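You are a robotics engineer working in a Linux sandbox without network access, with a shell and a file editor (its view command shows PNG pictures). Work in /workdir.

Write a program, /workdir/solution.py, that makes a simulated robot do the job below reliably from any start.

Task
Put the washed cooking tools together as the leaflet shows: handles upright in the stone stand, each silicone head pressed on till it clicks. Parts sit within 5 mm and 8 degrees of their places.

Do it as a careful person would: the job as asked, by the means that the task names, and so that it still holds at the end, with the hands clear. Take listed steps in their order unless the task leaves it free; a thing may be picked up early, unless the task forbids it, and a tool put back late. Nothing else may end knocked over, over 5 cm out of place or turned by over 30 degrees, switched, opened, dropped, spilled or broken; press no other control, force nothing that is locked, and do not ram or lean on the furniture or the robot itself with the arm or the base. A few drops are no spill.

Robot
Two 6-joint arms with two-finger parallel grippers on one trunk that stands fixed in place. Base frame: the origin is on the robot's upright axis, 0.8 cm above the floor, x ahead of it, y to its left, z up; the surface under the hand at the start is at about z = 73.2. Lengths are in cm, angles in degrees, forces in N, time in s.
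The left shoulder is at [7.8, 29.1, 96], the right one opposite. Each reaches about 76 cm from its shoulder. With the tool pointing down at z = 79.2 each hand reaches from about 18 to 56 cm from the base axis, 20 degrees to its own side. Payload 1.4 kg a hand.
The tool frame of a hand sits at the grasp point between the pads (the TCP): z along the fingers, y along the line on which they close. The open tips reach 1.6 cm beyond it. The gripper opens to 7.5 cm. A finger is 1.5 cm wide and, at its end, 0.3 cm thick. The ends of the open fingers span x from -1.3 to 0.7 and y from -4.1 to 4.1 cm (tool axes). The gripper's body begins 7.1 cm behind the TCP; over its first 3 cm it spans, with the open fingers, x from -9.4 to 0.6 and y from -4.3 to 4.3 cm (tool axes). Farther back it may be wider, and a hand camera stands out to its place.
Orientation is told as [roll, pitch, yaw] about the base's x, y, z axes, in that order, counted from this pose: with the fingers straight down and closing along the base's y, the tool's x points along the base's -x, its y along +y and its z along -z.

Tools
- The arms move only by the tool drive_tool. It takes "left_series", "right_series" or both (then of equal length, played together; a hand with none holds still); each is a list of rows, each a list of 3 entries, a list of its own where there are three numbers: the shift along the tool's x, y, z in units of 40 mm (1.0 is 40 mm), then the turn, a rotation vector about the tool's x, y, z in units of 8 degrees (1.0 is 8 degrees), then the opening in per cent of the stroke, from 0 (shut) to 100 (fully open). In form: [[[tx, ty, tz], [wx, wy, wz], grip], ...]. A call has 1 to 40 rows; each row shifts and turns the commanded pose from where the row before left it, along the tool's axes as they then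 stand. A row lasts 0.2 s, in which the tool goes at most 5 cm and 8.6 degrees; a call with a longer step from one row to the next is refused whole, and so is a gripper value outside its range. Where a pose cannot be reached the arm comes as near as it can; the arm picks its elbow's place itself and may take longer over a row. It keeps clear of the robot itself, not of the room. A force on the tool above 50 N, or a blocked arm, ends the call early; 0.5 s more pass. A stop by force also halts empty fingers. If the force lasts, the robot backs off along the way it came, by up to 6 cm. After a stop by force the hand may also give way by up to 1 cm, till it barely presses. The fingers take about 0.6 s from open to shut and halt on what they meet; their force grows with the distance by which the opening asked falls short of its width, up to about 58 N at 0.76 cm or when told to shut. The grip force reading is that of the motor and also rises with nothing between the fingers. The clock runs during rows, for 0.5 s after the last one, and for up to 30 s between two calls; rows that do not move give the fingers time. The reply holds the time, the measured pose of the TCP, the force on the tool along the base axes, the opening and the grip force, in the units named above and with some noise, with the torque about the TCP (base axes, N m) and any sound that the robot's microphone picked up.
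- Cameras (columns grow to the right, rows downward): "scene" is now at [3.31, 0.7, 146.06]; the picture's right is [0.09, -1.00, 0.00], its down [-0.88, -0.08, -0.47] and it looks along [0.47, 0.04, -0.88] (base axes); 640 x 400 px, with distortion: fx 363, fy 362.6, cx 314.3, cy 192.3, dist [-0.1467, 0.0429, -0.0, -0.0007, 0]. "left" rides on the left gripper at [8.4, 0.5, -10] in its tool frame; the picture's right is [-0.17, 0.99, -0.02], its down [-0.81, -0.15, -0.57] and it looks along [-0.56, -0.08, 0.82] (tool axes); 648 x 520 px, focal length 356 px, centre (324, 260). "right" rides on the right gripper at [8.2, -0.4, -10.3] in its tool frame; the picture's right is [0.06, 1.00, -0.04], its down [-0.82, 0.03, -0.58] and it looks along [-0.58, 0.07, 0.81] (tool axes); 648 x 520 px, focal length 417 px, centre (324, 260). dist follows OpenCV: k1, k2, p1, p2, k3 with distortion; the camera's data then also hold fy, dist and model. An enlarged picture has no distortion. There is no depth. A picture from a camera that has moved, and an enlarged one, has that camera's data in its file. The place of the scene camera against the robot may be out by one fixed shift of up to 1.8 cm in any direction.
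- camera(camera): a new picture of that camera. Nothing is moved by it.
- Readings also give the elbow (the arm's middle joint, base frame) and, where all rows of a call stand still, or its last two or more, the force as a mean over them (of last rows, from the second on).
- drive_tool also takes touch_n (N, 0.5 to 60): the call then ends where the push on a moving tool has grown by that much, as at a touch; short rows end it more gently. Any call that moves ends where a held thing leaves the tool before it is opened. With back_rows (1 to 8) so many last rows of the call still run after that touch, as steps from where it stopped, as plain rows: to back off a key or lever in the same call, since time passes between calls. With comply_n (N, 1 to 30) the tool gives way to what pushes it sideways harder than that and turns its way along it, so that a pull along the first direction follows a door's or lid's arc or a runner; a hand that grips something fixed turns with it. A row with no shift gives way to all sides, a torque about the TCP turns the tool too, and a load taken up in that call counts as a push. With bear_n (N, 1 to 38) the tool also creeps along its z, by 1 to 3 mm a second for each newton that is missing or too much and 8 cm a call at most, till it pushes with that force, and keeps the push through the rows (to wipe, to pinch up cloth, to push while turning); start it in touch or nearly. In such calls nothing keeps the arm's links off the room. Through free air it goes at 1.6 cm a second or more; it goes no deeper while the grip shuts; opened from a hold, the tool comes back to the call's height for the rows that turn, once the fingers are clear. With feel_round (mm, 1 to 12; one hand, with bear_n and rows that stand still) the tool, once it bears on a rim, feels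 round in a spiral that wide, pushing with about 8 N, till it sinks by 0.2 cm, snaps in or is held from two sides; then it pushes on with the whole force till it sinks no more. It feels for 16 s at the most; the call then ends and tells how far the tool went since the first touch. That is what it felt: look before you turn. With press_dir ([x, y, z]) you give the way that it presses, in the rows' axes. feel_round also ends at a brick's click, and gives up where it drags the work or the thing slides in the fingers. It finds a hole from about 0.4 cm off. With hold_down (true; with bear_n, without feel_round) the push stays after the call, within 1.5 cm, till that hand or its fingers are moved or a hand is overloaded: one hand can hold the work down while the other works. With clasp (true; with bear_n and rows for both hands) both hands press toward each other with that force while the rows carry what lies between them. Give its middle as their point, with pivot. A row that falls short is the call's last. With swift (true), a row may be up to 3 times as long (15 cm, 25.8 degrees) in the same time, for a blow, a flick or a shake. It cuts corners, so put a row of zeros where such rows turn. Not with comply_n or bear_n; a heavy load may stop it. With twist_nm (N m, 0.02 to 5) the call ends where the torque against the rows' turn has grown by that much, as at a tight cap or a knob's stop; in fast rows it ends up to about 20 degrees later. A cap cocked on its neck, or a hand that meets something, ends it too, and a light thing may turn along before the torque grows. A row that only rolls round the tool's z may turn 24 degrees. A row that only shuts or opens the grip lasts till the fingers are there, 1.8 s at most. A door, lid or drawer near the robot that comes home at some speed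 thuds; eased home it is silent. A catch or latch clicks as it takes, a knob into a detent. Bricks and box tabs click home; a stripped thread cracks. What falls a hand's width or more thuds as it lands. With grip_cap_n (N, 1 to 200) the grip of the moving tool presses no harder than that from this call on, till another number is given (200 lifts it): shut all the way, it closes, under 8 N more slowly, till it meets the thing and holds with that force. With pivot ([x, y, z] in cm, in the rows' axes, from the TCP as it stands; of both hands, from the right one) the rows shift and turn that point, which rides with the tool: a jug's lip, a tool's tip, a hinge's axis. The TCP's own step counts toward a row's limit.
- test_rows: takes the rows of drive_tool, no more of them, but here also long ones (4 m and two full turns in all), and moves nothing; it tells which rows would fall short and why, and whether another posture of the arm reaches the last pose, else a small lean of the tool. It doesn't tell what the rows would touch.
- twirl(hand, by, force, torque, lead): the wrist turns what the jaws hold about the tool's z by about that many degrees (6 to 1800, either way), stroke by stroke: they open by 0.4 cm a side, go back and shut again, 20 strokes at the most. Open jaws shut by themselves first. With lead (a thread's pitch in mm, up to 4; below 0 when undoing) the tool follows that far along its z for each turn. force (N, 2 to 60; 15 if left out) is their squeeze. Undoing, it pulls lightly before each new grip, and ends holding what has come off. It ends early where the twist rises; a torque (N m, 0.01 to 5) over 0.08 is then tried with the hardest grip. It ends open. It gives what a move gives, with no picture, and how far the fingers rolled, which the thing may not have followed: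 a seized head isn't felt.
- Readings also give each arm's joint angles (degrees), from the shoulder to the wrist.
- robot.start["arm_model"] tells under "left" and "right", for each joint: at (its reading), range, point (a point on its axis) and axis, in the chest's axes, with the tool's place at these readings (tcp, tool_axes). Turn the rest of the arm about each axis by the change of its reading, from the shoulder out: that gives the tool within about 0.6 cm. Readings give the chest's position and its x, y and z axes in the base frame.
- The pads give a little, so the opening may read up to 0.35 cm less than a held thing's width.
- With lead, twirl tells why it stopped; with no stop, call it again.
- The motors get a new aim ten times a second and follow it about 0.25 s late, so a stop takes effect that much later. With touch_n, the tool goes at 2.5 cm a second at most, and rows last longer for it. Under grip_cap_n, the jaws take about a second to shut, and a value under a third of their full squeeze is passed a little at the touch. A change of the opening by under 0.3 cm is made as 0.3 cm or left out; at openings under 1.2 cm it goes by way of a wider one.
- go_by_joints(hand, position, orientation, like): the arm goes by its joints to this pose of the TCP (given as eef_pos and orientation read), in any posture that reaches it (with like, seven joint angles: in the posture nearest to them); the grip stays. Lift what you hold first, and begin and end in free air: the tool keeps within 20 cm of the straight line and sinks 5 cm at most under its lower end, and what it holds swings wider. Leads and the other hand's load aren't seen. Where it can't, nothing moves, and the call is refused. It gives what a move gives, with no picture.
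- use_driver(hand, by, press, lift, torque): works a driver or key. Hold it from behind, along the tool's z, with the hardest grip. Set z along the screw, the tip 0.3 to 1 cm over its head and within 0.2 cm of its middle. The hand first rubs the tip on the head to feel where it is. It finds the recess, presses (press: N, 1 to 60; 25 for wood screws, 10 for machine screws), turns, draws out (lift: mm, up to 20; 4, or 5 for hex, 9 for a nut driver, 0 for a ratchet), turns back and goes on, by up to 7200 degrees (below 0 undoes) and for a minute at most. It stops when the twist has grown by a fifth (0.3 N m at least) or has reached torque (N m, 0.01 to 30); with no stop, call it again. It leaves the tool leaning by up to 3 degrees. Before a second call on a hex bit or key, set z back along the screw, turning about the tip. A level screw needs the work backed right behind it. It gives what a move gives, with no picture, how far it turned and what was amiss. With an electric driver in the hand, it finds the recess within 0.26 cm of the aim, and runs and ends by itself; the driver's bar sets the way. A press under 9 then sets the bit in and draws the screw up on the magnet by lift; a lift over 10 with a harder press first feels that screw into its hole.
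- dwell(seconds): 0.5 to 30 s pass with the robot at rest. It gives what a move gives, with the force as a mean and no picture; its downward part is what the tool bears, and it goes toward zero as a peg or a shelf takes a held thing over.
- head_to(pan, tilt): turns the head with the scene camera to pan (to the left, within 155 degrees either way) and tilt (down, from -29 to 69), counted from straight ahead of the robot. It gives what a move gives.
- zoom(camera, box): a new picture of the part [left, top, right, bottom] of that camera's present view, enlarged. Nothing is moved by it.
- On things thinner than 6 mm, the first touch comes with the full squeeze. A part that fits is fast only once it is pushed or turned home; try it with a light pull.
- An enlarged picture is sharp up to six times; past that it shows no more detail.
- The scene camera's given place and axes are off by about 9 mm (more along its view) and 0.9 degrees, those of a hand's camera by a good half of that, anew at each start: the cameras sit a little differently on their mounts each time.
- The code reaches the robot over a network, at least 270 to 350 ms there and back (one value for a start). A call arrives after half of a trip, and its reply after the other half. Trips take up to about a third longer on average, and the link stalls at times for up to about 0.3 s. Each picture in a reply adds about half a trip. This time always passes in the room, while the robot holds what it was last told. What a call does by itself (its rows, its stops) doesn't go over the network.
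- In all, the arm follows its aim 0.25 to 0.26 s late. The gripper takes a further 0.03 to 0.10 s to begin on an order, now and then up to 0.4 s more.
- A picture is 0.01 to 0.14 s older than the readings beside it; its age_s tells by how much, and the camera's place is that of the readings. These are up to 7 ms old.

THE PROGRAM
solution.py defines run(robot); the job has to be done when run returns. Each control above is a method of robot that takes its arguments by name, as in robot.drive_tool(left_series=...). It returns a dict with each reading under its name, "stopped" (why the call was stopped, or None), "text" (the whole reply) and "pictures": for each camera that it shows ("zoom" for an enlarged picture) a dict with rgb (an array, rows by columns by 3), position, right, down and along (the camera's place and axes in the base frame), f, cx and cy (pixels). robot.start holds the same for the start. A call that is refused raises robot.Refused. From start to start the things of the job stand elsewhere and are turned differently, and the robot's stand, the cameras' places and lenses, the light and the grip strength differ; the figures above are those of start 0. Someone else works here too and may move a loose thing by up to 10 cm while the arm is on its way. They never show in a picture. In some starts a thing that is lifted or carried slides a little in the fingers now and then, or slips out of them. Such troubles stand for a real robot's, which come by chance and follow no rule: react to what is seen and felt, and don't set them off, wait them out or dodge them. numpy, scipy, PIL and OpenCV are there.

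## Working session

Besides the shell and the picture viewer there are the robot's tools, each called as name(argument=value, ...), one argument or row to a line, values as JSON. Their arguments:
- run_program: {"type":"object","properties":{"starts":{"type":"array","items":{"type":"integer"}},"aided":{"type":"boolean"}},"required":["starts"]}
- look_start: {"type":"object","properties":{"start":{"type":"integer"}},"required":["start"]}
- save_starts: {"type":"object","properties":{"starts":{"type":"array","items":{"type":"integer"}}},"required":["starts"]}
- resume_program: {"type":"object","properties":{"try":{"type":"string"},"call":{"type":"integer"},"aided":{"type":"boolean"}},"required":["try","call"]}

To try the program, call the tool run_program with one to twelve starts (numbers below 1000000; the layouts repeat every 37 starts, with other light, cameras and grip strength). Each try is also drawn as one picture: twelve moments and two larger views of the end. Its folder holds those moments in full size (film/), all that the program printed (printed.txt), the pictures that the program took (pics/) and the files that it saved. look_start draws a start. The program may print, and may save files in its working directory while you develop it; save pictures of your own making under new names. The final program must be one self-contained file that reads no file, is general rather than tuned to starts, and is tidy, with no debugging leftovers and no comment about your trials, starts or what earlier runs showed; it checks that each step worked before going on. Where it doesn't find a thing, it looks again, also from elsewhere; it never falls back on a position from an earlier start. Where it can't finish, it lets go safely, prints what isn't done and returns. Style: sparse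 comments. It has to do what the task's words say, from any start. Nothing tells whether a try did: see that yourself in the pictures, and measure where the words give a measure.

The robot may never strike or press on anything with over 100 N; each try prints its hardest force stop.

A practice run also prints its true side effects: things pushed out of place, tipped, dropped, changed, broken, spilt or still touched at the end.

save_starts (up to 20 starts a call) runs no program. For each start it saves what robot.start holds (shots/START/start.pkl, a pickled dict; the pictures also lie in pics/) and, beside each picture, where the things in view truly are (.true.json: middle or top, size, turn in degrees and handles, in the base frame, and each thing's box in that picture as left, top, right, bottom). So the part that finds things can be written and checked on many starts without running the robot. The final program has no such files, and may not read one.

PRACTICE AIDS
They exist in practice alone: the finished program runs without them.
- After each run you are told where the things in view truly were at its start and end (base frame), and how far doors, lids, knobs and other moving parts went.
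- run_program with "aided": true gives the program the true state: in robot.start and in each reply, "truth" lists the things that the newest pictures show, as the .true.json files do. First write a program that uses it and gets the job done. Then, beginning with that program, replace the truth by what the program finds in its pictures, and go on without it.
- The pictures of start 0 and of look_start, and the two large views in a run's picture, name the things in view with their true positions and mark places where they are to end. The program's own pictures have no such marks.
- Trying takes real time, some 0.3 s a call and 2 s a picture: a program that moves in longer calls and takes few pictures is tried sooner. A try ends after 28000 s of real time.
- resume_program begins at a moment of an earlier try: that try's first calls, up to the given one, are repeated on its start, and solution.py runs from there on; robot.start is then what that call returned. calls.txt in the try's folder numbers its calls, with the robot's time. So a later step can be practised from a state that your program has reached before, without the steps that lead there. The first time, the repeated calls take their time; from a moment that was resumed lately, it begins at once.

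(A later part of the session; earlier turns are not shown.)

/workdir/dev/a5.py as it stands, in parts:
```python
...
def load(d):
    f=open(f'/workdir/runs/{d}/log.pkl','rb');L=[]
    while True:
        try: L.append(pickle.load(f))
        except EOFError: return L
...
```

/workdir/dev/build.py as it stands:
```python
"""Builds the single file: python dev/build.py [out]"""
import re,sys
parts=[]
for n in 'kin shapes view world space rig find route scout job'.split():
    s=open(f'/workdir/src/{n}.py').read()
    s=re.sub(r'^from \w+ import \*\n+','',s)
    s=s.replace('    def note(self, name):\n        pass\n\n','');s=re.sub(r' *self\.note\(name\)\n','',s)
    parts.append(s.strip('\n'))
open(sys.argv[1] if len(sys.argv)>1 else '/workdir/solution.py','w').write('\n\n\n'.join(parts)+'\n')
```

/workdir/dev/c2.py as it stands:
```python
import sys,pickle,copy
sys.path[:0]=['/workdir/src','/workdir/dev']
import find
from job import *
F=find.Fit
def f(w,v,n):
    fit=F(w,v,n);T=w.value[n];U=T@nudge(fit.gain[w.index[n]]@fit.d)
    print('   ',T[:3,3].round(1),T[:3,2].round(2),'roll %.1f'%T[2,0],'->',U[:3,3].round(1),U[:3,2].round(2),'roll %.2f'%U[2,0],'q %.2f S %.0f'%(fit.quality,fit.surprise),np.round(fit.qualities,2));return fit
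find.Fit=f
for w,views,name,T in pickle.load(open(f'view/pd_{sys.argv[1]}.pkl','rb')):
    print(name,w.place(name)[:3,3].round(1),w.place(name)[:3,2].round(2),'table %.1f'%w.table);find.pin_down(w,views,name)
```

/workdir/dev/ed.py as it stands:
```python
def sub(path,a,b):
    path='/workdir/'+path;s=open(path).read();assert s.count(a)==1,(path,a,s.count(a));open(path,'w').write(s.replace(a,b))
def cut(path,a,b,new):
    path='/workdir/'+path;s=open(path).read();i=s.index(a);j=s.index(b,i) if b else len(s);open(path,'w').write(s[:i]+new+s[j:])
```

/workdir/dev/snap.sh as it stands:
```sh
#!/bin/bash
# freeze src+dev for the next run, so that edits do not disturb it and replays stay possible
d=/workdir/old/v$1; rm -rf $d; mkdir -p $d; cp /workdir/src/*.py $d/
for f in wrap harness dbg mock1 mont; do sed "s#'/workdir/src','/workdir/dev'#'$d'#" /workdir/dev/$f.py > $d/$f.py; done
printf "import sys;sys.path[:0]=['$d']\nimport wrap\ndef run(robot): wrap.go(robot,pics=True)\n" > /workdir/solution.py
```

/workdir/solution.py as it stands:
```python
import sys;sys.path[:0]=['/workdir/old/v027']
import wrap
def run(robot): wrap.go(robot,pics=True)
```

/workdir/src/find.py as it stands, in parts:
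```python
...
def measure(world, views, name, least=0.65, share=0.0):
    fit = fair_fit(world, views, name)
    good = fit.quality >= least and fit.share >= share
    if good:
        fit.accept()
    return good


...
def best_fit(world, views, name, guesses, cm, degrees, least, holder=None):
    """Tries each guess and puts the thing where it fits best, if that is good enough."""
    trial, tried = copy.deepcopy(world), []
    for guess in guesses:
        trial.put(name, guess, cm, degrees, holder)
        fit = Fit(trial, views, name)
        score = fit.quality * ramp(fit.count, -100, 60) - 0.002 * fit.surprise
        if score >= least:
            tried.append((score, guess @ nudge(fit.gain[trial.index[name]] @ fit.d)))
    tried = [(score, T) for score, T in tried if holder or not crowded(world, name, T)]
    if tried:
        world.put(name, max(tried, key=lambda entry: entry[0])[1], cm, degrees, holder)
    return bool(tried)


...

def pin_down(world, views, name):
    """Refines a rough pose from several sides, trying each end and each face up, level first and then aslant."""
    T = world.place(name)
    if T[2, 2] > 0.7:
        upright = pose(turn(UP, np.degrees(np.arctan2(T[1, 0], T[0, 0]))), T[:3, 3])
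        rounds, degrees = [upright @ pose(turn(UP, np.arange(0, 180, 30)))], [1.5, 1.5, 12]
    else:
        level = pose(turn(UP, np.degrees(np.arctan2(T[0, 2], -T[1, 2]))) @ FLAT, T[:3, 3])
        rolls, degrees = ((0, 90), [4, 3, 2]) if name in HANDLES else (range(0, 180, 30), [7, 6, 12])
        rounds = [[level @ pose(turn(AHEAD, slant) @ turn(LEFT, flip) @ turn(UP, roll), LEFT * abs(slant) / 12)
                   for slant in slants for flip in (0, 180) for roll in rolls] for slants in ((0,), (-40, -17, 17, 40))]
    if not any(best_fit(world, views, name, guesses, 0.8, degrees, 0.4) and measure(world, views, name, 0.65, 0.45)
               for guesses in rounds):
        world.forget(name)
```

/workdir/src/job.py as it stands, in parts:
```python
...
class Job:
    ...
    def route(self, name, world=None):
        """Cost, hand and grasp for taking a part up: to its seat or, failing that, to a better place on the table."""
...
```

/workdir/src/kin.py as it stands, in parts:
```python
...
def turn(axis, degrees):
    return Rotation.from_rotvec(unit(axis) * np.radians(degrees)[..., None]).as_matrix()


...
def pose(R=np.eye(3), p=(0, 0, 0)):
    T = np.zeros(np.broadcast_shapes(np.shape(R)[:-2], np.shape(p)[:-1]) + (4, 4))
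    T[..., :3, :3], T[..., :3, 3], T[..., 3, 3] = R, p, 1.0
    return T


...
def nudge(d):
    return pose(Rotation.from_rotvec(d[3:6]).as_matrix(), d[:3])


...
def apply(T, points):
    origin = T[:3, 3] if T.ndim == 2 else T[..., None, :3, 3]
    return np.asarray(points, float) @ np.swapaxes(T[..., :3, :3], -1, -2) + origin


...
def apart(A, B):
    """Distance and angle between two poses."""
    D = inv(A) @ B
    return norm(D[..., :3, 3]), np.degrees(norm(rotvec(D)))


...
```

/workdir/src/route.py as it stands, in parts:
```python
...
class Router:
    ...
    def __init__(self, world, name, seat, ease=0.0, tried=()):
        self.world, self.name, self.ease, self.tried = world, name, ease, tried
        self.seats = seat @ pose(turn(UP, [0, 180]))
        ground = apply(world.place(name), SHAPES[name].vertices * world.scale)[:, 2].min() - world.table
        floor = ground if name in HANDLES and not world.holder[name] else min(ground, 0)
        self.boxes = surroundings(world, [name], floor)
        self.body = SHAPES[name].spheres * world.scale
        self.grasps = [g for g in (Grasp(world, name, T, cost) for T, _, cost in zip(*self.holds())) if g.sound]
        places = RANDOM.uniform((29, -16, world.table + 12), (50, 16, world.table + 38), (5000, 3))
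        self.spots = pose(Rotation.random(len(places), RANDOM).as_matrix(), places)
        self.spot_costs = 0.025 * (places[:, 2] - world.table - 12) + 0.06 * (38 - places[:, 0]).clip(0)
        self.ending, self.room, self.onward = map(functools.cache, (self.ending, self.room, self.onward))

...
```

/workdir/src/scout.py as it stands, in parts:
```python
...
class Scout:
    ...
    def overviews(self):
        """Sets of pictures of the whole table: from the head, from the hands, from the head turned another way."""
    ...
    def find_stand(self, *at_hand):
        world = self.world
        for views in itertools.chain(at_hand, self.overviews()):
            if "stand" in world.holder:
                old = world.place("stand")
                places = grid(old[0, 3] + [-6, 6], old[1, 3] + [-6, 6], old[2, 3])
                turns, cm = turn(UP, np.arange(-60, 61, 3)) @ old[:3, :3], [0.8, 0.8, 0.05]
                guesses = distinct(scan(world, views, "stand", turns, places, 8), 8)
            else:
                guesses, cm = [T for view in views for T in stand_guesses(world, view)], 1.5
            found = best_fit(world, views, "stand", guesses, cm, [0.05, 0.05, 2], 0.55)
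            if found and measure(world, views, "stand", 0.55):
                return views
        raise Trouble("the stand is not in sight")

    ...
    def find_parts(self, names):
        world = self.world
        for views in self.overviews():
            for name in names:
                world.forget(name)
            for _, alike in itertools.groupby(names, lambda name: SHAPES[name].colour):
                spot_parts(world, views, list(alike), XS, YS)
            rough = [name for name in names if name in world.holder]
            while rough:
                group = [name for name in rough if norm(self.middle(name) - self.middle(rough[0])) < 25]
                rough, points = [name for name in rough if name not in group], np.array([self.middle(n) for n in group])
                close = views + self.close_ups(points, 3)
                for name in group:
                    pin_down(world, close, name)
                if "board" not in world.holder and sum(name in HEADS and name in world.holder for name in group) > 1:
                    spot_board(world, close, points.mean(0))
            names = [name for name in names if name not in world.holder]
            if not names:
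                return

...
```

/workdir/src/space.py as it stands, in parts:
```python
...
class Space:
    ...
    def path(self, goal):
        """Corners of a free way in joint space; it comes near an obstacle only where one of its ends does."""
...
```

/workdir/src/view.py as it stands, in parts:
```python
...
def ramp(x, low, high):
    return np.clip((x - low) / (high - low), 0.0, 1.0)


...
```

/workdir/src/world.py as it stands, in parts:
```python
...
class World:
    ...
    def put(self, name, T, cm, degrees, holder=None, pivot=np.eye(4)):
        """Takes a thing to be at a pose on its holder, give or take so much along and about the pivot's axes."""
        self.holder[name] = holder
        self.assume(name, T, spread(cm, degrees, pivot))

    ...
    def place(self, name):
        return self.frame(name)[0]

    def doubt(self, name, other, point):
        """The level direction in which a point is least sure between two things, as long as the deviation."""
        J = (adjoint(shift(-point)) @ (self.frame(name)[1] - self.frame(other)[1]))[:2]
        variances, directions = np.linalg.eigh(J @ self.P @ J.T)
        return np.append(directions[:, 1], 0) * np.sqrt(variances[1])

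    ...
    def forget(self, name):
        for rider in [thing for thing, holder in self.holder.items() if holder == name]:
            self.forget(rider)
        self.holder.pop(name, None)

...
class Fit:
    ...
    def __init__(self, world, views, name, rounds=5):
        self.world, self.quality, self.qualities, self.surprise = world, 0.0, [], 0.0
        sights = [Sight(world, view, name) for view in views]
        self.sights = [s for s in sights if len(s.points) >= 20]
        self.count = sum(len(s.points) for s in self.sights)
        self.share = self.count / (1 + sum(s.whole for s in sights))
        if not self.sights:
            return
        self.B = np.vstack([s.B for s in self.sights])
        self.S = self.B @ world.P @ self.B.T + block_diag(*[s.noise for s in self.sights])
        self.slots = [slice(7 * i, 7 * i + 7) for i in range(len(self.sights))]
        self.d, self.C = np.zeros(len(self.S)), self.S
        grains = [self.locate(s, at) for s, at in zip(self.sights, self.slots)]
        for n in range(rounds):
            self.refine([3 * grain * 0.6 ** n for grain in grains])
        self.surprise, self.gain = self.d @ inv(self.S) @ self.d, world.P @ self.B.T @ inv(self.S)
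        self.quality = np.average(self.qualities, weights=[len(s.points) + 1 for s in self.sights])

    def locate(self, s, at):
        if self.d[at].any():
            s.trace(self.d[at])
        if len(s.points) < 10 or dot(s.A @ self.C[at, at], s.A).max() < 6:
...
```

```bash
cd /workdir && cat > /tmp/e1.py <<'EOF'
import sys; sys.path.insert(0,'/workdir/dev')
from ed import *
sub('src/world.py','''    def doubt(self, name, other, point):''','''    def ground(self, name, T):
        """How high above the table a part's lowest point is at this pose."""
        return apply(T, SHAPES[name].vertices * self.scale)[:, 2].min() - self.table

    def doubt(self, name, other, point):''')
sub('src/world.py','''        self.quality = np.average(self.qualities, weights=[len(s.points) + 1 for s in self.sights])
''','''        self.quality = np.average(self.qualities, weights=[len(s.points) + 1 for s in self.sights])
        self.pose = None if name in SIDE else world.value[name] @ nudge(self.gain[world.index[name]] @ self.d)
        if name in PARTS and not world.holder[name]:
            self.quality *= ramp(world.ground(name, self.pose), -1.5, -0.7)
''')
sub('src/find.py','''            tried.append((score, guess @ nudge(fit.gain[trial.index[name]] @ fit.d)))''','''            tried.append((score, fit.pose))''')
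sub('src/find.py','''    if not any(best_fit(world, views, name, guesses, 0.8, degrees, 0.4) and measure(world, views, name, 0.65, 0.45)
               for guesses in rounds):
        world.forget(name)''','''    for guesses in rounds:
        if best_fit(world, views, name, guesses, 0.8, degrees, 0.4):
            if name in HANDLES:
                best_fit(world, views, name, world.place(name) @ pose(turn(LEFT, [0, 180])), 0.3, 1, 0.4)
                world.put(name, world.place(name), 0.8, degrees)
            if measure(world, views, name, 0.65, 0.45):
                return
    world.forget(name)''')
sub('src/route.py','''        ground = apply(world.place(name), SHAPES[name].vertices * world.scale)[:, 2].min() - world.table
''','''        ground = max(world.ground(name, world.place(name)), -0.6)
''')
EOF
python /tmp/e1.py
cat > dev/c3.py <<'EOF'
"""each pin_down case with the current src: old and new result"""
import sys,pickle,copy
sys.path[:0]=['/workdir/src','/workdir/dev']
import find
from job import *
M=find.measure;B=find.best_fit;F=find.Fit
log=[]
def f(w,v,n):
    fit=F(w,v,n);log.append('%.2f/%.0f'%(fit.quality,fit.surprise));return fit
def b(*a):
    log.append('|');return B(*a)
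def m(*a):
    log.append('M');return M(*a)
find.Fit=f;find.best_fit=b;find.measure=m
for run in sys.argv[2:]:
  for k,(w,views,name,T) in enumerate(pickle.load(open(f'view/pd_{run}.pkl','rb'))):
    if sys.argv[1]=='h' and name not in HANDLES: continue
    if sys.argv[1]=='x' and k<8: continue
    log.clear();find.pin_down(w,views,name)
    U=w.place(name) if name in w.holder else None
    d=lambda T:'none' if T is None else '%s %s g%.2f'%(T[:3,3].round(1),T[:3,2].round(2),w.ground(name,T))
    s=' '.join(log)
    print(run,k,name,len(views),d(T),'->',d(U) if T is None or U is None or apart(T,U)[0]>0.25 or T[:3,2]@U[:3,2]<0.999 else 'same',s if len(s)<110 else '...'+s[-40:],flush=True)
EOF
export OMP_NUM_THREADS=1; (python dev/c3.py x 027_start85 026_start58 026_start61 025_start20 025_start25 022_start41 022_start42 022_start43 > /tmp/a.txt 2>&1 &  python dev/c3.py x 021_start15 021_start18 022_start44 022_start45 022_start19 022_start15 > /tmp/b.txt 2>&1; wait); cat /tmp/a.txt /tmp/b.txt
```

```text
027_start85 8 handle 4 6 [47.8 -4.9 74.5] [0.67 0.74 0.01] g0.01 -> [47.8 -4.9 74.5] [-0.67 -0.74 -0.  ] g0.07 | 0.80/35 0.70/28 0.78/11 0.63/37 | 0.68/7 0.84/9 M 0.94/8
027_start85 9 handle 4 6 [47.9 -4.9 74.3] [0.66 0.75 0.05] g-0.59 -> [47.9 -4.9 74.4] [-0.67 -0.74 -0.01] g-0.11 | 0.79/59 0.77/42 0.77/19 0.63/31 | 0.77/15 0.94/15 M 0.94/16
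027_start85 10 handle 4 6 [47.9 -4.9 74.4] [-0.67 -0.74 -0.01] g-0.09 -> same | 0.94/13 0.71/26 0.79/10 0.67/20 | 0.95/9 0.77/12 M 0.94/9
026_start58 8 blue 5 [ 61.  -24.2  74.8] [ 0.41 -0.88 -0.23] g0.22 -> same | 0.97/7 0.97/17 0.00/26 0.00/24 0.14/10 0.96/10 0.68/18 0.64/14 0.00/55 0.00/14 0.07/10 0.64/25 M 0.97/3
026_start58 9 handle 1 6 [53.5 32.3 73.6] [ 0.95 -0.31 -0.01] g-0.28 -> same | 0.58/19 0.89/12 0.49/10 0.68/12 | 0.88/11 0.63/11 M 0.89/11
026_start58 10 blue 6 [ 62.8 -19.9  74.3] [ 0.49 -0.86 -0.14] g0.14 -> same | 0.99/8 0.98/19 0.58/28 0.18/13 0.00/21 0.99/10 0.56/16 0.60/8 0.00/14 0.31/48 0.53/14 0.50/19 M 0.98/6
026_start61 8 handle 3 6 none -> none .../33 | 0.57/47 0.61/104 M 0.54/40 0.65/47
026_start61 9 handle 3 5 none -> none ....00/42 0.00/116 0.00/111 0.00/44 0.24/53
026_start61 10 handle 3 5 none -> none ... 0.39/44 0.21/23 0.05/16 0.10/10 0.00/14
026_start61 11 handle 3 6 [45.3 36.1 76.4] [ 0.99 -0.1  -0.  ] g2.01 -> same | 0.95/4 0.73/36 0.74/10 0.65/19 | 0.95/4 0.73/7 M 0.95/4
025_start20 8 blue 6 [ 34.5 -44.4  73.7] [-0.31  0.95 -0.03] g0.06 -> same | 0.98/18 0.97/25 0.31/12 0.14/19 0.67/14 0.97/23 0.63/22 0.62/21 0.34/18 0.00/13 0.14/24 0.62/18 M 0.98/16
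025_start25 8 yellow 6 [ 39.8 -15.6  73.9] [ 0.02  0.99 -0.11] g0.14 -> same | 0.98/6 0.99/12 0.00/18 0.60/29 0.00/15 0.98/11 0.76/11 0.75/18 0.29/24 0.10/26 0.00/22 0.62/16 M 0.98/4
022_start41 8 handle 3 6 [58.1 23.7 75.1] [ 0.06 -1.    0.  ] g-0.00 -> same | 0.96/9 0.84/66 0.77/10 0.68/70 | 0.96/4 0.75/5 M 0.96/4
022_start41 9 handle 4 6 [50.6 21.7 77.2] [-0.12 -0.97  0.23] g-0.02 -> same | 0.99/16 0.72/69 0.77/19 0.56/50 | 0.99/2 0.76/8 M 0.99/2
022_start41 10 pink 6 [ 61.2 -17.2  75.5] [ 0.95  0.26 -0.19] g-0.10 -> same | 0.99/8 0.98/18 0.13/23 0.26/17 0.33/7 0.98/11 0.30/23 0.26/19 0.28/35 0.00/33 0.00/26 0.07/36 M 0.99/5
022_start41 11 pink 6 [ 51.2 -14.5  76.1] [ 0.85  0.5  -0.13] g0.99 -> same | 0.98/5 0.98/11 0.00/49 0.00/42 0.42/16 0.98/11 0.48/22 0.22/23 0.00/77 0.30/43 0.00/25 0.25/8 M 0.98/3
022_start42 8 handle 2 6 [59.7 29.2 73.4] [ 0.89 -0.46  0.02] g-0.34 -> same | 0.83/45 0.69/35 0.68/23 0.57/17 | 0.88/18 0.69/15 M 0.96/108
022_start42 9 handle 2 6 [61.8 22.9 73.3] [ 0.89 -0.45  0.01] g-0.23 -> same | 0.91/13 0.72/26 0.74/16 0.60/24 | 0.91/6 0.74/8 M 0.90/8
022_start42 10 pink 6 [ 56.5 -10.5  74.3] [ 0.94  0.2  -0.27] g0.12 -> same | 0.99/8 0.98/14 0.45/46 0.23/7 0.43/15 0.98/14 0.31/22 0.26/27 0.26/31 0.26/24 0.00/32 0.23/26 M 0.98/2
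022_start42 11 pink 6 [ 44.  -15.1  75.7] [-0.26 -0.96  0.02] g1.93 -> same | 0.98/6 0.98/10 0.52/10 0.53/19 0.00/14 0.98/15 0.46/16 0.33/25 0.10/31 0.06/13 0.35/23 0.46/19 M 0.98/4
022_start42 12 green 6 [33.2 10.5 76.2] [-0.26 -0.68 -0.68] g0.09 -> same | 0.84/54 0.59/30 0.59/26 0.10/48 0.50/28 0.97/55 0.31/38 0.50/26 0.22/20 0.00/19 0.23/27 0.23/30 M 0.98/3
022_start43 8 handle 4 6 [51.2 17.5 73.9] [0.31 0.95 0.  ] g-0.17 -> same | 0.88/15 0.71/34 0.75/12 0.65/23 | 0.88/12 0.76/11 M 0.88/12
022_start43 9 handle 4 6 [54.6  7.6 73.5] [0.26 0.96 0.03] g-1.08 -> same | 0.86/101 0.58/31 0.65/18 0.60/25 | 0.94/49 0.69/26 M 0.95/31
022_start43 10 handle 4 6 [54.4  7.6 73.7] [0.28 0.96 0.  ] g-0.50 -> same | 0.86/26 0.76/20 0.73/21 0.66/24 | 0.87/18 0.74/20 M 0.94/123
022_start43 11 green 6 [ 40.5 -10.2  79.4] [ 0.01 -0.    1.  ] g1.16 -> same | 0.98/4 0.99/11 0.36/37 0.30/13 0.26/14 0.99/10 M 0.99/4
022_start43 12 green 6 [46.   7.3 76.9] [ 0.49 -0.59 -0.64] g-0.22 -> same ... 0.46/36 0.49/44 0.33/17 0.25/7 M 0.99/7
022_start43 13 green 6 [37.2 17.9 76. ] [0.27 0.92 0.27] g0.04 -> same | 0.55/42 0.58/34 0.52/17 0.99/12 0.98/19 0.39/26 0.49/23 0.35/15 0.43/10 0.60/20 0.03/20 0.22/30 M 0.99/5
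021_start15 8 handle 2 6 [40.  35.9 76.7] [ 0.97  0.25 -0.  ] g2.20 -> same | 0.96/6 0.54/25 0.72/8 0.52/16 | 0.96/3 0.71/6 M 0.96/3
021_start15 9 handle 2 6 [40.  35.9 76.6] [0.97 0.25 0.  ] g2.18 -> same | 0.95/5 0.63/57 0.72/5 0.53/13 | 0.95/3 0.73/4 M 0.95/3
021_start15 10 handle 2 6 [40.  36.  76.6] [ 0.97  0.25 -0.  ] g2.20 -> same | 0.95/5 0.64/6 0.71/4 0.51/8 | 0.95/3 0.72/4 M 0.95/3
021_start15 11 handle 2 6 [40.  36.  76.6] [0.97 0.25 0.  ] g2.14 -> same | 0.95/3 0.55/30 0.69/4 0.50/14 | 0.96/1 0.70/3 M 0.96/1
021_start15 12 handle 2 6 [40.  35.9 76.6] [0.97 0.25 0.  ] g2.19 -> same | 0.97/3 0.61/38 0.72/5 0.52/28 | 0.97/2 0.72/3 M 0.97/2
021_start15 13 handle 3 6 [38.5 46.3 76.7] [ 0.97  0.26 -0.  ] g2.30 -> same | 0.94/8 0.57/51 0.70/11 0.49/12 | 0.93/6 0.70/7 M 0.94/6
021_start15 14 handle 4 6 [41.6 31.4 76.6] [0.92 0.39 0.  ] g2.22 -> same | 0.95/3 0.53/47 0.74/3 0.54/12 | 0.95/3 0.73/3 M 0.95/3
021_start18 8 handle 4 5 none -> none ...1/20 | 0.53/25 0.53/54 M 0.56/39 0.65/27
021_start18 9 yellow 5 none -> none .../5 0.19/8 0.22/8 0.22/9 M 0.53/12 0.62/8
021_start18 10 handle 4 5 none -> none ...9/28 0.30/20 0.02/3 0.17/5 0.16/5 0.18/9
021_start18 11 yellow 5 [ 55.  -35.5  75.3] [ 0.85  0.51 -0.13] g0.80 -> same | 0.96/9 0.97/14 0.22/16 0.51/18 0.82/24 0.98/14 0.78/22 0.76/22 0.67/31 0.52/50 0.31/15 0.78/29 M 0.98/5
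021_start18 12 handle 4 6 [42.8 26.1 76.5] [ 0.79 -0.61 -0.  ] g1.80 -> none ... 0.44/57 0.34/19 0.00/81 0.42/17 0.27/20
021_start18 13 handle 4 6 [51.7 40.4 76.4] [ 0.66 -0.76 -0.01] g2.04 -> same | 0.89/9 0.72/31 0.69/12 0.61/21 | 0.89/8 0.69/12 M 0.89/8
022_start44 8 handle 3 6 none -> none ....00/28 | 0.68/23 0.45/32 M 0.51/3 0.76/4
022_start44 9 handle 3 5 none -> none ...9/15 | 0.49/43 0.51/30 M 0.00/40 0.67/45
022_start44 10 handle 3 5 none -> none ... 0.32/16 0.23/14 0.09/14 0.25/17 0.04/10
022_start44 11 handle 3 6 [38.4  3.1 74.2] [-0.93 -0.38  0.01] g-0.10 -> same | 0.48/17 0.68/10 0.55/22 0.95/13 | 0.94/12 0.70/11 M 0.95/14
022_start44 12 handle 4 6 [48.6 16.6 74.1] [-0.93  0.36  0.02] g-0.19 -> same | 0.56/34 0.96/9 0.52/15 0.71/6 | 0.96/5 0.71/5 M 0.95/5
022_start44 13 green 6 [ 37.1 -21.6  74.7] [-0.88 -0.47  0.09] g0.19 -> same | 0.98/5 0.99/8 0.64/19 0.13/7 0.44/12 0.63/10 0.51/13 0.52/6 0.10/16 0.07/18 0.00/11 0.49/12 M 0.98/4
022_start44 14 green 6 none -> none ....06/3 0.06/1 0.05/2 0.07/5 0.06/4 0.03/1
022_start44 15 green 5 none -> none ... 0.05/19 0.05/18 0.06/11 0.06/10 0.06/12
022_start44 16 green 5 none -> none ....01/3 0.01/1 0.01/3 0.01/3 0.01/4 0.01/1
022_start44 17 green 6 none -> none ... 0.29/18 0.19/15 0.35/14 0.33/14 0.28/27
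022_start44 18 green 5 [ 18.6 -43.8  74.2] [ 0.92  0.38 -0.11] g0.33 -> same | 0.95/5 0.72/13 0.51/19 0.04/25 0.46/17 0.96/12 0.41/22 0.00/20 0.00/23 0.00/19 0.27/30 0.41/27 M 0.95/3
022_start45 8 handle 1 6 [47.6 30.2 76.4] [0.99 0.15 0.  ] g2.30 -> same | 0.97/7 0.60/29 0.72/8 0.53/8 | 0.97/3 0.72/6 M 0.97/3
022_start45 9 handle 2 6 [48.4 12.9 73.7] [0.89 0.45 0.02] g-0.48 -> same | 0.92/24 0.64/63 0.74/12 0.55/37 | 0.92/22 0.74/14 M 0.92/22
022_start45 10 handle 1 6 [51.2 27.2 75.2] [ 0.98 -0.07 -0.16] g0.05 -> same | 0.69/26 0.58/81 0.58/22 0.47/66 | 0.90/24 0.60/13 M 0.91/4
022_start45 11 green 6 [ 44.5 -27.9  75.7] [-0.61 -0.79  0.06] g1.17 -> same | 0.97/4 0.97/10 0.31/16 0.57/7 0.58/13 0.81/8 0.47/12 0.55/19 0.00/24 0.00/28 0.24/5 0.44/13 M 0.97/3
022_start45 12 green 6 [40.9 21.3 74.6] [0.56 0.83 0.01] g0.39 -> same | 0.98/6 0.98/9 0.00/17 0.24/12 0.20/12 0.98/15 0.46/9 0.33/22 0.00/18 0.00/30 0.00/23 0.46/13 M 0.99/5
022_start45 13 yellow 6 [45.1 -8.4 74.1] [ 0.83 -0.55 -0.12] g-0.00 -> same | 0.98/4 0.97/10 0.72/26 0.00/22 0.06/14 0.97/10 0.71/27 0.41/23 0.00/27 0.00/36 0.47/22 0.71/33 M 0.99/3
022_start19 8 handle 1 6 [47.3 23.1 73.2] [ 0.98 -0.19  0.01] g-0.09 -> same | 0.95/16 0.66/26 0.78/14 0.63/29 | 0.97/11 0.78/14 M 0.97/10
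022_start19 9 handle 1 6 [46.9 21.3 73.2] [ 0.46 -0.89  0.  ] g-0.08 -> same | 0.95/8 0.75/51 0.76/10 0.67/38 | 0.95/10 0.78/11 M 0.95/16
022_start19 10 green 6 [37.9 -9.5 73.1] [-0.93 -0.36 -0.1 ] g-0.08 -> same | 0.98/5 0.99/11 0.37/14 0.08/32 0.00/22 0.98/11 0.48/15 0.40/45 0.00/14 0.00/43 0.01/30 0.43/21 M 0.98/2
022_start19 11 blue 6 [45.9 -6.  73.3] [ 0.89  0.44 -0.06] g-0.04 -> same | 0.97/4 0.96/9 0.55/15 0.00/25 0.00/21 0.97/11 0.63/31 0.37/19 0.00/9 0.04/18 0.00/19 0.56/16 M 0.96/2
022_start19 12 blue 6 [43.4 -5.  73.3] [ 0.98  0.21 -0.05] g0.01 -> same | 0.93/4 0.93/11 0.56/33 0.00/24 0.12/22 0.93/12 0.71/40 0.73/49 0.00/8 0.35/23 0.50/31 0.64/31 M 0.93/4
022_start19 13 blue 6 [43.5 -4.9 73.4] [ 0.97  0.21 -0.11] g-0.09 -> same | 0.92/9 0.93/18 0.56/18 0.47/17 0.00/24 0.91/16 0.61/16 0.67/22 0.00/20 0.10/15 0.32/15 0.52/8 M 0.89/17
022_start19 14 blue 6 [43.3 -5.  73.3] [ 0.98  0.21 -0.05] g0.01 -> same | 0.91/6 0.90/13 0.57/20 0.00/32 0.00/29 0.91/13 0.62/20 0.58/17 0.00/13 0.11/31 0.42/20 0.57/23 M 0.90/2
022_start19 15 blue 6 [43.4 -5.  73.3] [ 0.98  0.2  -0.04] g-0.02 -> same | 0.94/5 0.94/11 0.59/7 0.00/22 0.53/15 0.94/11 0.73/40 0.70/11 0.00/12 0.27/21 0.46/19 0.59/33 M 0.94/3
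022_start19 16 blue 6 [43.3 -4.9 73.3] [ 0.98  0.2  -0.05] g0.03 -> same | 0.93/4 0.94/12 0.62/6 0.00/32 0.00/22 0.93/10 0.68/28 0.68/27 0.00/10 0.59/27 0.28/21 0.52/7 M 0.93/5
022_start19 17 blue 6 [43.3 -4.9 73.3] [ 0.98  0.21 -0.05] g-0.02 -> same | 0.93/3 0.93/12 0.65/21 0.47/20 0.00/16 0.94/10 0.69/16 0.68/32 0.00/10 0.21/16 0.41/21 0.62/30 M 0.94/3
022_start19 18 blue 6 [43.4 -4.9 73.2] [ 0.98  0.21 -0.06] g-0.14 -> same | 0.93/6 0.92/12 0.53/22 0.00/44 0.47/18 0.92/12 0.73/37 0.66/16 0.00/15 0.00/32 0.53/23 0.51/20 M 0.93/4
022_start19 19 blue 6 [43.4 -5.  73.2] [ 0.98  0.21 -0.05] g-0.06 -> same | 0.92/6 0.92/11 0.59/16 0.14/38 0.00/14 0.87/13 0.66/46 0.73/40 0.00/20 0.10/12 0.50/18 0.53/11 M 0.92/4
022_start15 8 handle 2 6 [40.7 34.9 76.5] [0.97 0.26 0.  ] g2.22 -> same ...31/46 0.31/23 | 0.94/18 0.81/42 M 0.94/3
022_start15 9 handle 1 6 [59.9 12.3 74.1] [ 0.99 -0.11  0.01] g-0.27 -> same | 0.85/8 0.64/53 0.68/10 0.48/21 | 0.85/4 0.68/6 M 0.84/3
022_start15 10 handle 3 6 none -> none ... 0.00/67 0.00/12 0.21/59 0.16/16 0.00/22
022_start15 11 handle 3 5 none -> none ...00/6 | 0.48/21 0.46/27 M 0.53/26 0.00/13
022_start15 12 handle 3 5 none -> none ...2 0.22/20 0.05/9 0.19/26 0.18/29 0.13/10
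022_start15 13 handle 3 6 none -> none ...0/21 | 0.60/34 0.51/32 M 0.64/23 0.69/20
022_start15 14 handle 3 5 none -> none ...0/20 | 0.47/33 0.47/43 M 0.47/29 0.00/25
022_start15 15 handle 3 5 none -> none ... 0.18/38 0.00/55 0.00/36 0.00/47 0.00/62
022_start15 16 handle 3 6 [39.2 43.9 76.5] [0.85 0.52 0.  ] g2.24 -> same | 0.95/6 0.64/14 0.71/8 0.45/15 | 0.95/4 0.70/5 M 0.95/4
022_start15 17 handle 4 6 none -> none ...5 0.00/55 0.23/19 0.00/29 0.14/8 0.00/16
022_start15 18 handle 4 5 none -> none ...49 0.39/46 0.00/8 0.00/46 0.11/11 0.00/9
022_start15 19 handle 4 5 none -> none ... 0.27/20 0.00/17 0.00/11 0.00/39 0.00/21
022_start15 20 handle 4 6 none -> none ...4 0.21/14 0.04/11 0.00/33 0.16/8 0.23/26
022_start15 21 handle 4 5 [51.5  6.  74. ] [ 0.36 -0.93  0.02] g-0.40 -> same | 0.84/9 0.67/23 0.61/16 0.54/20 | 0.82/7 0.62/15 M 0.84/8
022_start15 22 handle 4 6 none -> none ... 0.33/13 0.22/13 0.22/28 0.25/11 0.22/24
022_start15 23 handle 4 5 none -> none ...6 0.15/11 0.08/35 0.02/15 0.00/24 0.00/6
022_start15 24 handle 4 5 [51.7  6.2 73.9] [ 0.36 -0.93 -0.01] g-0.35 -> same | 0.85/14 0.76/71 0.65/13 0.66/70 | 0.85/7 0.63/5 M 0.80/9 0.86/6
022_start15 25 blue 6 [ 42.1 -24.5  76.3] [ 0.82  0.53 -0.24] g1.25 -> same | 0.99/12 0.79/15 0.23/22 0.54/24 0.56/13 0.98/17 0.63/9 0.63/12 0.55/9 0.52/30 0.52/26 0.63/16 M 0.98/7
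```

```bash
cd /workdir && export OMP_NUM_THREADS=1; sed 's/len(s)<110/len(s)<1100/' dev/c3.py > /tmp/c3.py; (python /tmp/c3.py x 021_start18 | grep -E ' (12|13) ' ) ; python dev/p4.py 027 | tail -60; grep -h Setback runs/021_start18/printed.txt
```

```text
021_start18 12 handle 4 6 [42.8 26.1 76.5] [ 0.79 -0.61 -0.  ] g1.80 -> none | 0.81/17 0.81/6 0.45/21 0.13/8 | 0.00/61 0.00/31 0.13/36 0.00/34 0.75/21 0.83/49 0.53/33 0.73/56 0.80/25 0.87/38 0.53/23 0.44/57 0.34/19 0.00/81 0.42/17 0.27/20
021_start18 13 handle 4 6 [51.7 40.4 76.4] [ 0.66 -0.76 -0.01] g2.04 -> same | 0.89/9 0.72/31 0.69/12 0.61/21 | 0.89/8 0.69/12 M 0.89/8
('blue', 't5.7') ok 1 hard [] FAIL [] MOVED []
('blue', 't6.7') ok 1 hard [] FAIL [] MOVED []
('blue', 'w0.9') ok 2 hard [21, 23] FAIL [] MOVED []
('blue', 'w1.1') ok 2 hard [22, 23] FAIL [] MOVED [('027_start83', np.float64(0.3))]
('blue', 'w1.4') ok 1 hard [21] FAIL [] MOVED []
('blue', 'w3.9') ok 1 hard [20] FAIL [] MOVED []
('blue', 'w4.4') ok 1 hard [19] FAIL [] MOVED []
('blue', 'w6.4') ok 3 hard [21, 22] FAIL [] MOVED []
('green', 't5.7') ok 2 hard [18] FAIL [] MOVED []
('green', 't6.7') ok 4 hard [20, 21, 25] FAIL [] MOVED []
('green', 't7.7') ok 4 hard [21, 21, 22, 24] FAIL [] MOVED []
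('green', 'w0.8') ok 2 hard [22] FAIL ['027_78@518 90d F18 L20'] MOVED []
('green', 'w0.9') ok 0 hard [] FAIL ['027_83@473 90d F19 L20'] MOVED []
('pink', 't5.7') ok 3 hard [21, 22] FAIL [] MOVED []
('pink', 't6.7') ok 2 hard [] FAIL [] MOVED []
('pink', 't7.7') ok 1 hard [] FAIL [] MOVED []
('pink', 'w0.8') ok 1 hard [23] FAIL [] MOVED []
('pink', 'w6.0') ok 5 hard [19, 20, 23] FAIL [] MOVED []
('yellow', 't5.7') ok 3 hard [20] FAIL [] MOVED []
('yellow', 't6.7') ok 1 hard [] FAIL [] MOVED []
('yellow', 't7.7') ok 2 hard [17, 22] FAIL [] MOVED []
('yellow', 'w1.1') ok 2 hard [19, 20] FAIL [] MOVED []
('yellow', 'w4.7') ok 2 hard [23, 23] FAIL [] MOVED []
('yellow', 'w6.0') ok 2 hard [20, 22] FAIL [] MOVED []
Setback: not where it was: handle 4
Setback: yellow has slid in the fingers
Setback: yellow has slid in the fingers
```

```bash
cd /workdir && export OMP_NUM_THREADS=1; (python dev/c3.py h 027_start85 026_start58 026_start61 025_start20 025_start25 022_start41 022_start42 022_start43 > /tmp/a.txt 2>&1 &  python dev/c3.py h 021_start15 021_start18 022_start44 022_start45 022_start19  > /tmp/b.txt 2>&1; wait); cat /tmp/a.txt /tmp/b.txt | awk '$2<8' | sed 's/.*->//' | cut -c1-150 | grep -vc same;  cat /tmp/a.txt /tmp/b.txt | awk '$2<8' | sed 's/.*->//' | sed 's/.*| //' | tr '\n' ';'
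```

```text
5
0.99/11 0.77/13 M 0.99/11;0.98/5 0.80/9 M 0.99/4;0.96/7 0.79/12 M 0.97/7;0.96/6 0.79/9 M 0.96/5;0.97/5 0.76/5 M 0.97/4;0.95/1 0.75/14 M 0.95/1;0.96/3 0.78/4 M 0.95/2;0.94/1 0.72/2 M 0.93/1;0.93/16 0.74/21 M 0.94/16;0.97/8 0.74/19 M 0.97/8;0.72/57 0.73/53 M 0.80/98 0.78/55;0.93/4 0.75/5 M 0.93/4;0.99/9 0.77/12 M 0.99/9;1.00/3 0.74/6 M 0.99/3;1.00/3 0.76/8 M 1.00/3;0.99/2 0.78/7 M 1.00/2;0.97/10 0.72/13 M 0.97/9;0.97/21 0.73/10 M 0.97/21;0.98/3 0.75/1 M 0.98/3;0.95/4 0.75/5 M 0.95/4;0.98/7 0.78/8 M 0.98/7;0.98/3 0.74/6 M 0.98/2;0.98/2 0.77/4 M 0.97/2;0.98/2 0.77/3 M 0.98/2;0.98/4 0.74/6 M 0.98/4;0.99/3 0.77/7 M 0.99/3;0.99/2 0.76/4 M 0.99/2;0.99/2 0.82/2 M 0.99/2;0.99/7 0.76/7 M 0.99/6;0.99/3 0.77/6 M 0.98/3;0.99/2 0.77/5 M 0.99/2;0.98/2 0.78/3 M 0.98/2;0.97/7 0.78/7 M 0.96/7;0.96/3 0.74/6 M 0.96/4;0.72/64 0.69/17 M 0.70/14;0.58/54 0.43/39 M 0.74/40;0.95/6 0.71/7 M 0.96/6;0.56/45 0.66/39 M 0.70/22 0.77/24;0.95/2 0.72/6 M 0.95/2; none ... 0.00/39 0.24/10 0.00/32 0.00/48 0.30/21;0.98/11 0.73/13 M 0.97/11;0.99/15 0.81/14 M 0.99/14;0.99/12 0.77/9 M 0.99/11;0.95/12 0.74/13 M 0.96/11;0.98/11 0.73/10 M 0.98/11;0.98/4 0.75/5 M 0.98/5;0.96/4 0.77/5 M 0.96/3;0.92/3 0.74/7 M 0.92/3;0.99/9 0.83/12 M 0.99/9;0.99/7 0.75/7 M 0.99/6;0.98/3 0.76/4 M 0.99/3;0.99/2 0.73/4 M 0.99/2;
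```

```bash
cd /workdir && cat /tmp/a.txt /tmp/b.txt | awk '$2<8' | grep -v same;  cat /tmp/a.txt /tmp/b.txt | awk '$2<8' | grep -E '^(026_start61|021_start15)'; cat runs/026_start61/printed.txt | head -20; ls runs/026_start61 runs/021_start15 | head -30
```

```text
026_start61 2 handle 3 6 [47.1 35.2 74.4] [-0.99  0.05  0.1 ] g-0.85 -> [45.7 33.2 75.4] [ 0.99  0.   -0.16] g-0.02 | 0.90/31 0.74/108 0.71/62 0.65/68 | 0.72/57 0.73/53 M 0.80/98 0.78/55
021_start15 2 handle 3 6 [41.4 32.  76.4] [ 0.93  0.38 -0.  ] g2.25 -> [40.8 31.9 77. ] [-0.93 -0.36  0.04] g2.16 | 0.93/13 0.82/38 0.71/9 0.69/17 | 0.72/64 0.69/17 M 0.70/14
021_start15 3 handle 4 6 [41.  32.  76.9] [ 0.93  0.38 -0.01] g2.20 -> [40.7 31.7 76.4] [0.93 0.37 0.05] g1.53 ...0/24 0.26/20 | 0.58/54 0.43/39 M 0.74/40
021_start18 1 handle 2 6 [42.8 26.2 76.4] [ 0.79 -0.62  0.  ] g1.80 -> [43.  26.4 76.2] [ 0.82 -0.56 -0.09] g0.69 ...5/51 | 0.56/45 0.66/39 M 0.70/22 0.77/24
021_start18 3 handle 4 6 none -> none ... 0.00/39 0.24/10 0.00/32 0.00/48 0.30/21
026_start61 0 handle 1 6 [44.9 23.8 76.4] [0.99 0.16 0.02] g1.95 -> same | 0.94/15 0.58/12 0.74/20 0.53/20 | 0.93/16 0.74/21 M 0.94/16
026_start61 1 handle 2 6 [44.4 28.1 76.5] [ 1.   -0.    0.01] g2.12 -> same | 0.97/10 0.67/37 0.73/26 0.52/41 | 0.97/8 0.74/19 M 0.97/8
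026_start61 2 handle 3 6 [47.1 35.2 74.4] [-0.99  0.05  0.1 ] g-0.85 -> [45.7 33.2 75.4] [ 0.99  0.   -0.16] g-0.02 | 0.90/31 0.74/108 0.71/62 0.65/68 | 0.72/57 0.73/53 M 0.80/98 0.78/55
026_start61 3 handle 4 6 [45.8 32.3 76.6] [ 1.   -0.05 -0.01] g2.10 -> same | 0.93/9 0.59/60 0.75/11 0.63/175 | 0.93/4 0.75/5 M 0.93/4
021_start15 0 handle 1 6 [39.2 41.  76.5] [0.95 0.32 0.  ] g2.21 -> same | 0.97/8 0.67/27 0.78/9 0.57/15 | 0.97/7 0.78/7 M 0.96/7
021_start15 1 handle 2 6 [39.9 36.1 76.5] [0.97 0.25 0.  ] g2.28 -> same | 0.96/4 0.57/35 0.74/7 0.48/30 | 0.96/3 0.74/6 M 0.96/4
021_start15 2 handle 3 6 [41.4 32.  76.4] [ 0.93  0.38 -0.  ] g2.25 -> [40.8 31.9 77. ] [-0.93 -0.36  0.04] g2.16 | 0.93/13 0.82/38 0.71/9 0.69/17 | 0.72/64 0.69/17 M 0.70/14
021_start15 3 handle 4 6 [41.  32.  76.9] [ 0.93  0.38 -0.01] g2.20 -> [40.7 31.7 76.4] [0.93 0.37 0.05] g1.53 ...0/24 0.26/20 | 0.58/54 0.43/39 M 0.74/40
Setback: handle 2 is not home yet
Setback: not where it was: handle 3
All four tools are put together.
calls 654 pics 244 robot 1019.0 real 1375 cpu 115
runs/021_start15:
calls.txt
film
film.png
fits
log.pkl
pics
printed.txt
solution.py
trace.txt

runs/026_start61:
calls.txt
film
film.png
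fits
log.pkl
pics
printed.txt
solution.py
trace.txt
```

```bash
cd /workdir && cat > /tmp/e2.py <<'EOF'
import sys; sys.path.insert(0,'/workdir/dev')
from ed import *
sub('src/find.py','def pin_down(world, views, name):','def pin_down(world, views, name, least):')
sub('src/find.py','measure(world, views, name, 0.65, 0.45)','measure(world, views, name, least, 0.45)')
sub('src/scout.py','''        world = self.world
        for views in self.overviews():
            for name in names:''','''        """Searches for parts in one set of pictures after another, asking a little less of the fit each time."""
        world = self.world
        for least, views in zip((0.82, 0.8, 0.76, 0.72, 0.68, 0.65), self.overviews()):
            for name in names:''')
sub('src/scout.py','pin_down(world, close, name)','pin_down(world, close, name, least)')
EOF
python /tmp/e2.py; sed -i 's/find.pin_down(w,views,name)/find.pin_down(w,views,name,0.82)/' dev/c2.py dev/c3.py; grep -n "pin_down\|class Fit\|Fit" dev/wrap.py | head -20; cat dev/wrap.py | head -150
```

```text
19:    F0=Fit.__init__;A0=Fit.accept
32:    Fit.__init__=init2;Fit.accept=accept
"""Dev wrapper: logs every call, traces the job, draws the fits."""
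import sys,time,traceback,os
sys.path[:0]=['/workdir/src','/workdir/dev']
import numpy as np,cv2
import job,find,world as W,rig as RG
from job import *
from harness import Logged,End
from dbg import draw,mont
from mock1 import desc
def go(robot,out='.',replay=None,upto=None,pics=False,state=None):
    R=Logged(robot,replay,upto);f=open(out+'/trace.txt','w');J=job.Job(R);w=J.world;t0=time.time()
    if state:
        import pickle
        old,J.hole,J.rig.aim,J.grasp=pickle.load(open('/workdir/view/st_%s.pkl'%state,'rb'))
        for c in w.cast: w.cast[c][:]=old.cast[c]
        old.cast=w.cast;w.__dict__.update(old.__dict__);J.rig.reply=robot.start;J.steps=J.row=HEADS;J.first_places=w.boxes(w.lying())
        J.clicked={n for n in HEADS if w.holder.get(n) in HANDLES};J.rig.grip={h:0 if w.held(h) else 7.5 for h in SIDE};J.rig.look('scene')
    def log(*a): print('%4d %5.0f'%(R.n,R.time),*a,file=f,flush=True)
    F0=Fit.__init__;A0=Fit.accept
    def init(fit,world,views,name,*a):
        F0(fit,world,views,name,*a)
        if world is not w: return
        log('   fit',name,' '.join('%s%d:%.2f'%(s.view.camera[0],len(s.points),q) for s,q in zip(fit.sights,fit.qualities)),'S%.0f'%fit.surprise)
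        if pics and fit.sights:
            os.makedirs(out+'/fits',exist_ok=True);cv2.imwrite(out+'/fits/%04d_%s.jpg'%(R.n,name.replace(' ','')),mont([draw(v,fit.sights,'%d %s'%(R.n,v.camera)) for v in views],min(3,len(views)),560))
    def init2(fit,world,views,name,*a): fit.name=name;init(fit,world,views,name,*a)
    def accept(fit):
        A0(fit)
        if fit.world is w and w.holder.get(fit.name) not in (None,*SIDE):
            h=fit.name if fit.name in HANDLES else w.holder[fit.name];log('   LEAN',h,np.degrees(w.value[h][:2,2]).round(1),'z %.2f'%J.offset(h)[2])
        if fit.world is w and fit.name in ('stand','board'): log('   AT',fit.name,w.value[fit.name][:3,3],'%.1f'%np.degrees(np.arctan2(*w.value[fit.name][1::-1,0])))
    Fit.__init__=init2;Fit.accept=accept
    T0=Trouble.__init__
    Trouble.__init__=lambda s,m:(T0(s,m),log('TROUBLE',m))[0]
    def traced(cls,n):
        g=getattr(cls,n)
        def h(s,*a,**k):
            if n=='take':
                log('TAKE',a[0],a[1],desc(w,a[1],a[2]));r=g(s,*a,**k);log('GRIP width %.2f read %.2f force %.0f'%(a[2].width,w.opening[a[0]],s.rig.reply[a[0]+'_gripper_force']));return r
            if n=='check_hold':
                r=g(s,*a,**k);D=w.value[a[0]]@J.grasp.pose;log('  HOLD',D[:3,3],np.degrees(rotvec(D)).round(1));return r
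            log(n.upper(),*[x for x in a if isinstance(x,(str,list,tuple))]);return g(s,*a,**k)
        setattr(cls,n,h)
    for n in ('pick','take','pass_on','enter','put_down','press','let_go','stand_up','grip_again','withdraw','survey','find_parts','find_stand','search_hand','watch','check_hold','catch_up'):
        traced(job.Job if hasattr(job.Job,n) else Scout,n)
    d0=RG.Rig.drive;known=set(R.start)
    def drive(s,hand,joints,**o):
        gp=Space(w,hand,surroundings(w)).gap(np.array(joints)) if len(joints)>9 and 'stand' in w.holder else None
        try: return d0(s,hand,joints,**o)
        finally:
            r=s.reply;ex={k:v for k,v in r.items() if k not in known and 'allow a turn' not in k and k!='truth' and 'mean' not in k}
            log('      .',hand[0],len(joints),np.round(r[hand+'_eef_pos'],1),'lag',s.aim[hand]-w.joints[hand],'F',r[hand+'_contact_force'],'g',r[hand+'_gripper_width'],'' if gp is None else 'GAP %.1f %.1f@%d %.1f'%(gp[0],gp.min(),gp.argmin(),gp[-1]),ex or '',r['stopped'] or '')
    RG.Rig.drive=drive
    if 'truth' in R.start:
        g=np.random.default_rng(int(abs(R.start['left_eef_pos'][0])*100+abs(R.start['right_eef_pos'][1])*1e4));drops=[0];lean=[0]
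        def faulty(s,hand,joints,**o):
            n=w.held(hand)
            if n and sys._getframe(2).f_code.co_name=='travel' and len(joints)>6 and drops[0]<(2 if n in HANDLES else 5) and g.random()<.3:
                drops[0]+=1;drive(s,hand,joints[:g.integers(2,len(joints))],**o);log('INJECT drop',n,w.place(n)[:3,3]);print('drop',n,w.place(n)[:3,3].round())
                s.fingers(hand,min(7.5,w.opening[hand]+3.5));s.fingers(hand,s.grip[hand]);s.fingers(hand,0);raise Trouble('dropped')
            return drive(s,hand,joints,**o)
        RG.Rig.drive=faulty;su=job.Job.stand_up
        def stand_up(s,name):
            su(s,name)
            if name in HEADS and not lean[0] and g.random()<.4:
                lean[0]=1;h=w.holder[name];log('INJECT lean',name);print('lean',name);butt=apply(w.place('stand'),(SHAPES['stand'].holes[s.hole[name]]-UP*HOLE_DEPTH)*w.scale)
                s.rig.glide(h,nudge(np.r_[butt,w.place('stand')[:3,0]*g.choice([-.065,.065])])@shift(-butt)@w.place(h))
        job.Job.stand_up=stand_up
    def note(s,name):
        D=inv(s.seat(name))@w.place(name);D=D@pose(turn(UP,180*(D[0,0]<0)));log('  MISS',name,s.offset(name),np.degrees(rotvec(D)).round(1),'doubt %.3f'%norm(w.doubt(name,s.base(name),apply(w.place(name),foot(w,name)))))
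    job.Job.note=note
    try: J.work();J.finish()
    except End as e: log('END',e)
    except Exception: log(traceback.format_exc());print(traceback.format_exc()[-300:])
    print('calls',R.n,'pics',R.pics,'robot',R.time,'real',round(time.time()-t0),'cpu',round(time.process_time()))
    return J
if __name__=='__main__':
    d=sys.argv[1];os.makedirs('/workdir/view/rp',exist_ok=True);os.system('rm -rf /workdir/view/rp/fits')
    J=go(None,'/workdir/view/rp',f'/workdir/runs/{d}/log.pkl',int(sys.argv[2]) if len(sys.argv)>2 else None,True)
```

```bash
cd /workdir && sh dev/snap.sh 028 && cat solution.py && python dev/build.py /tmp/sol.py && python -m pyflakes /tmp/sol.py; awk 'length>120' /tmp/sol.py; df -h /workdir | tail -1
```

```text
import sys;sys.path[:0]=['/workdir/old/v028']
import wrap
def run(robot): wrap.go(robot,pics=True)
/dev/vda        252G   29G   53G  36% /
python3.13: No module named pyflakes
```

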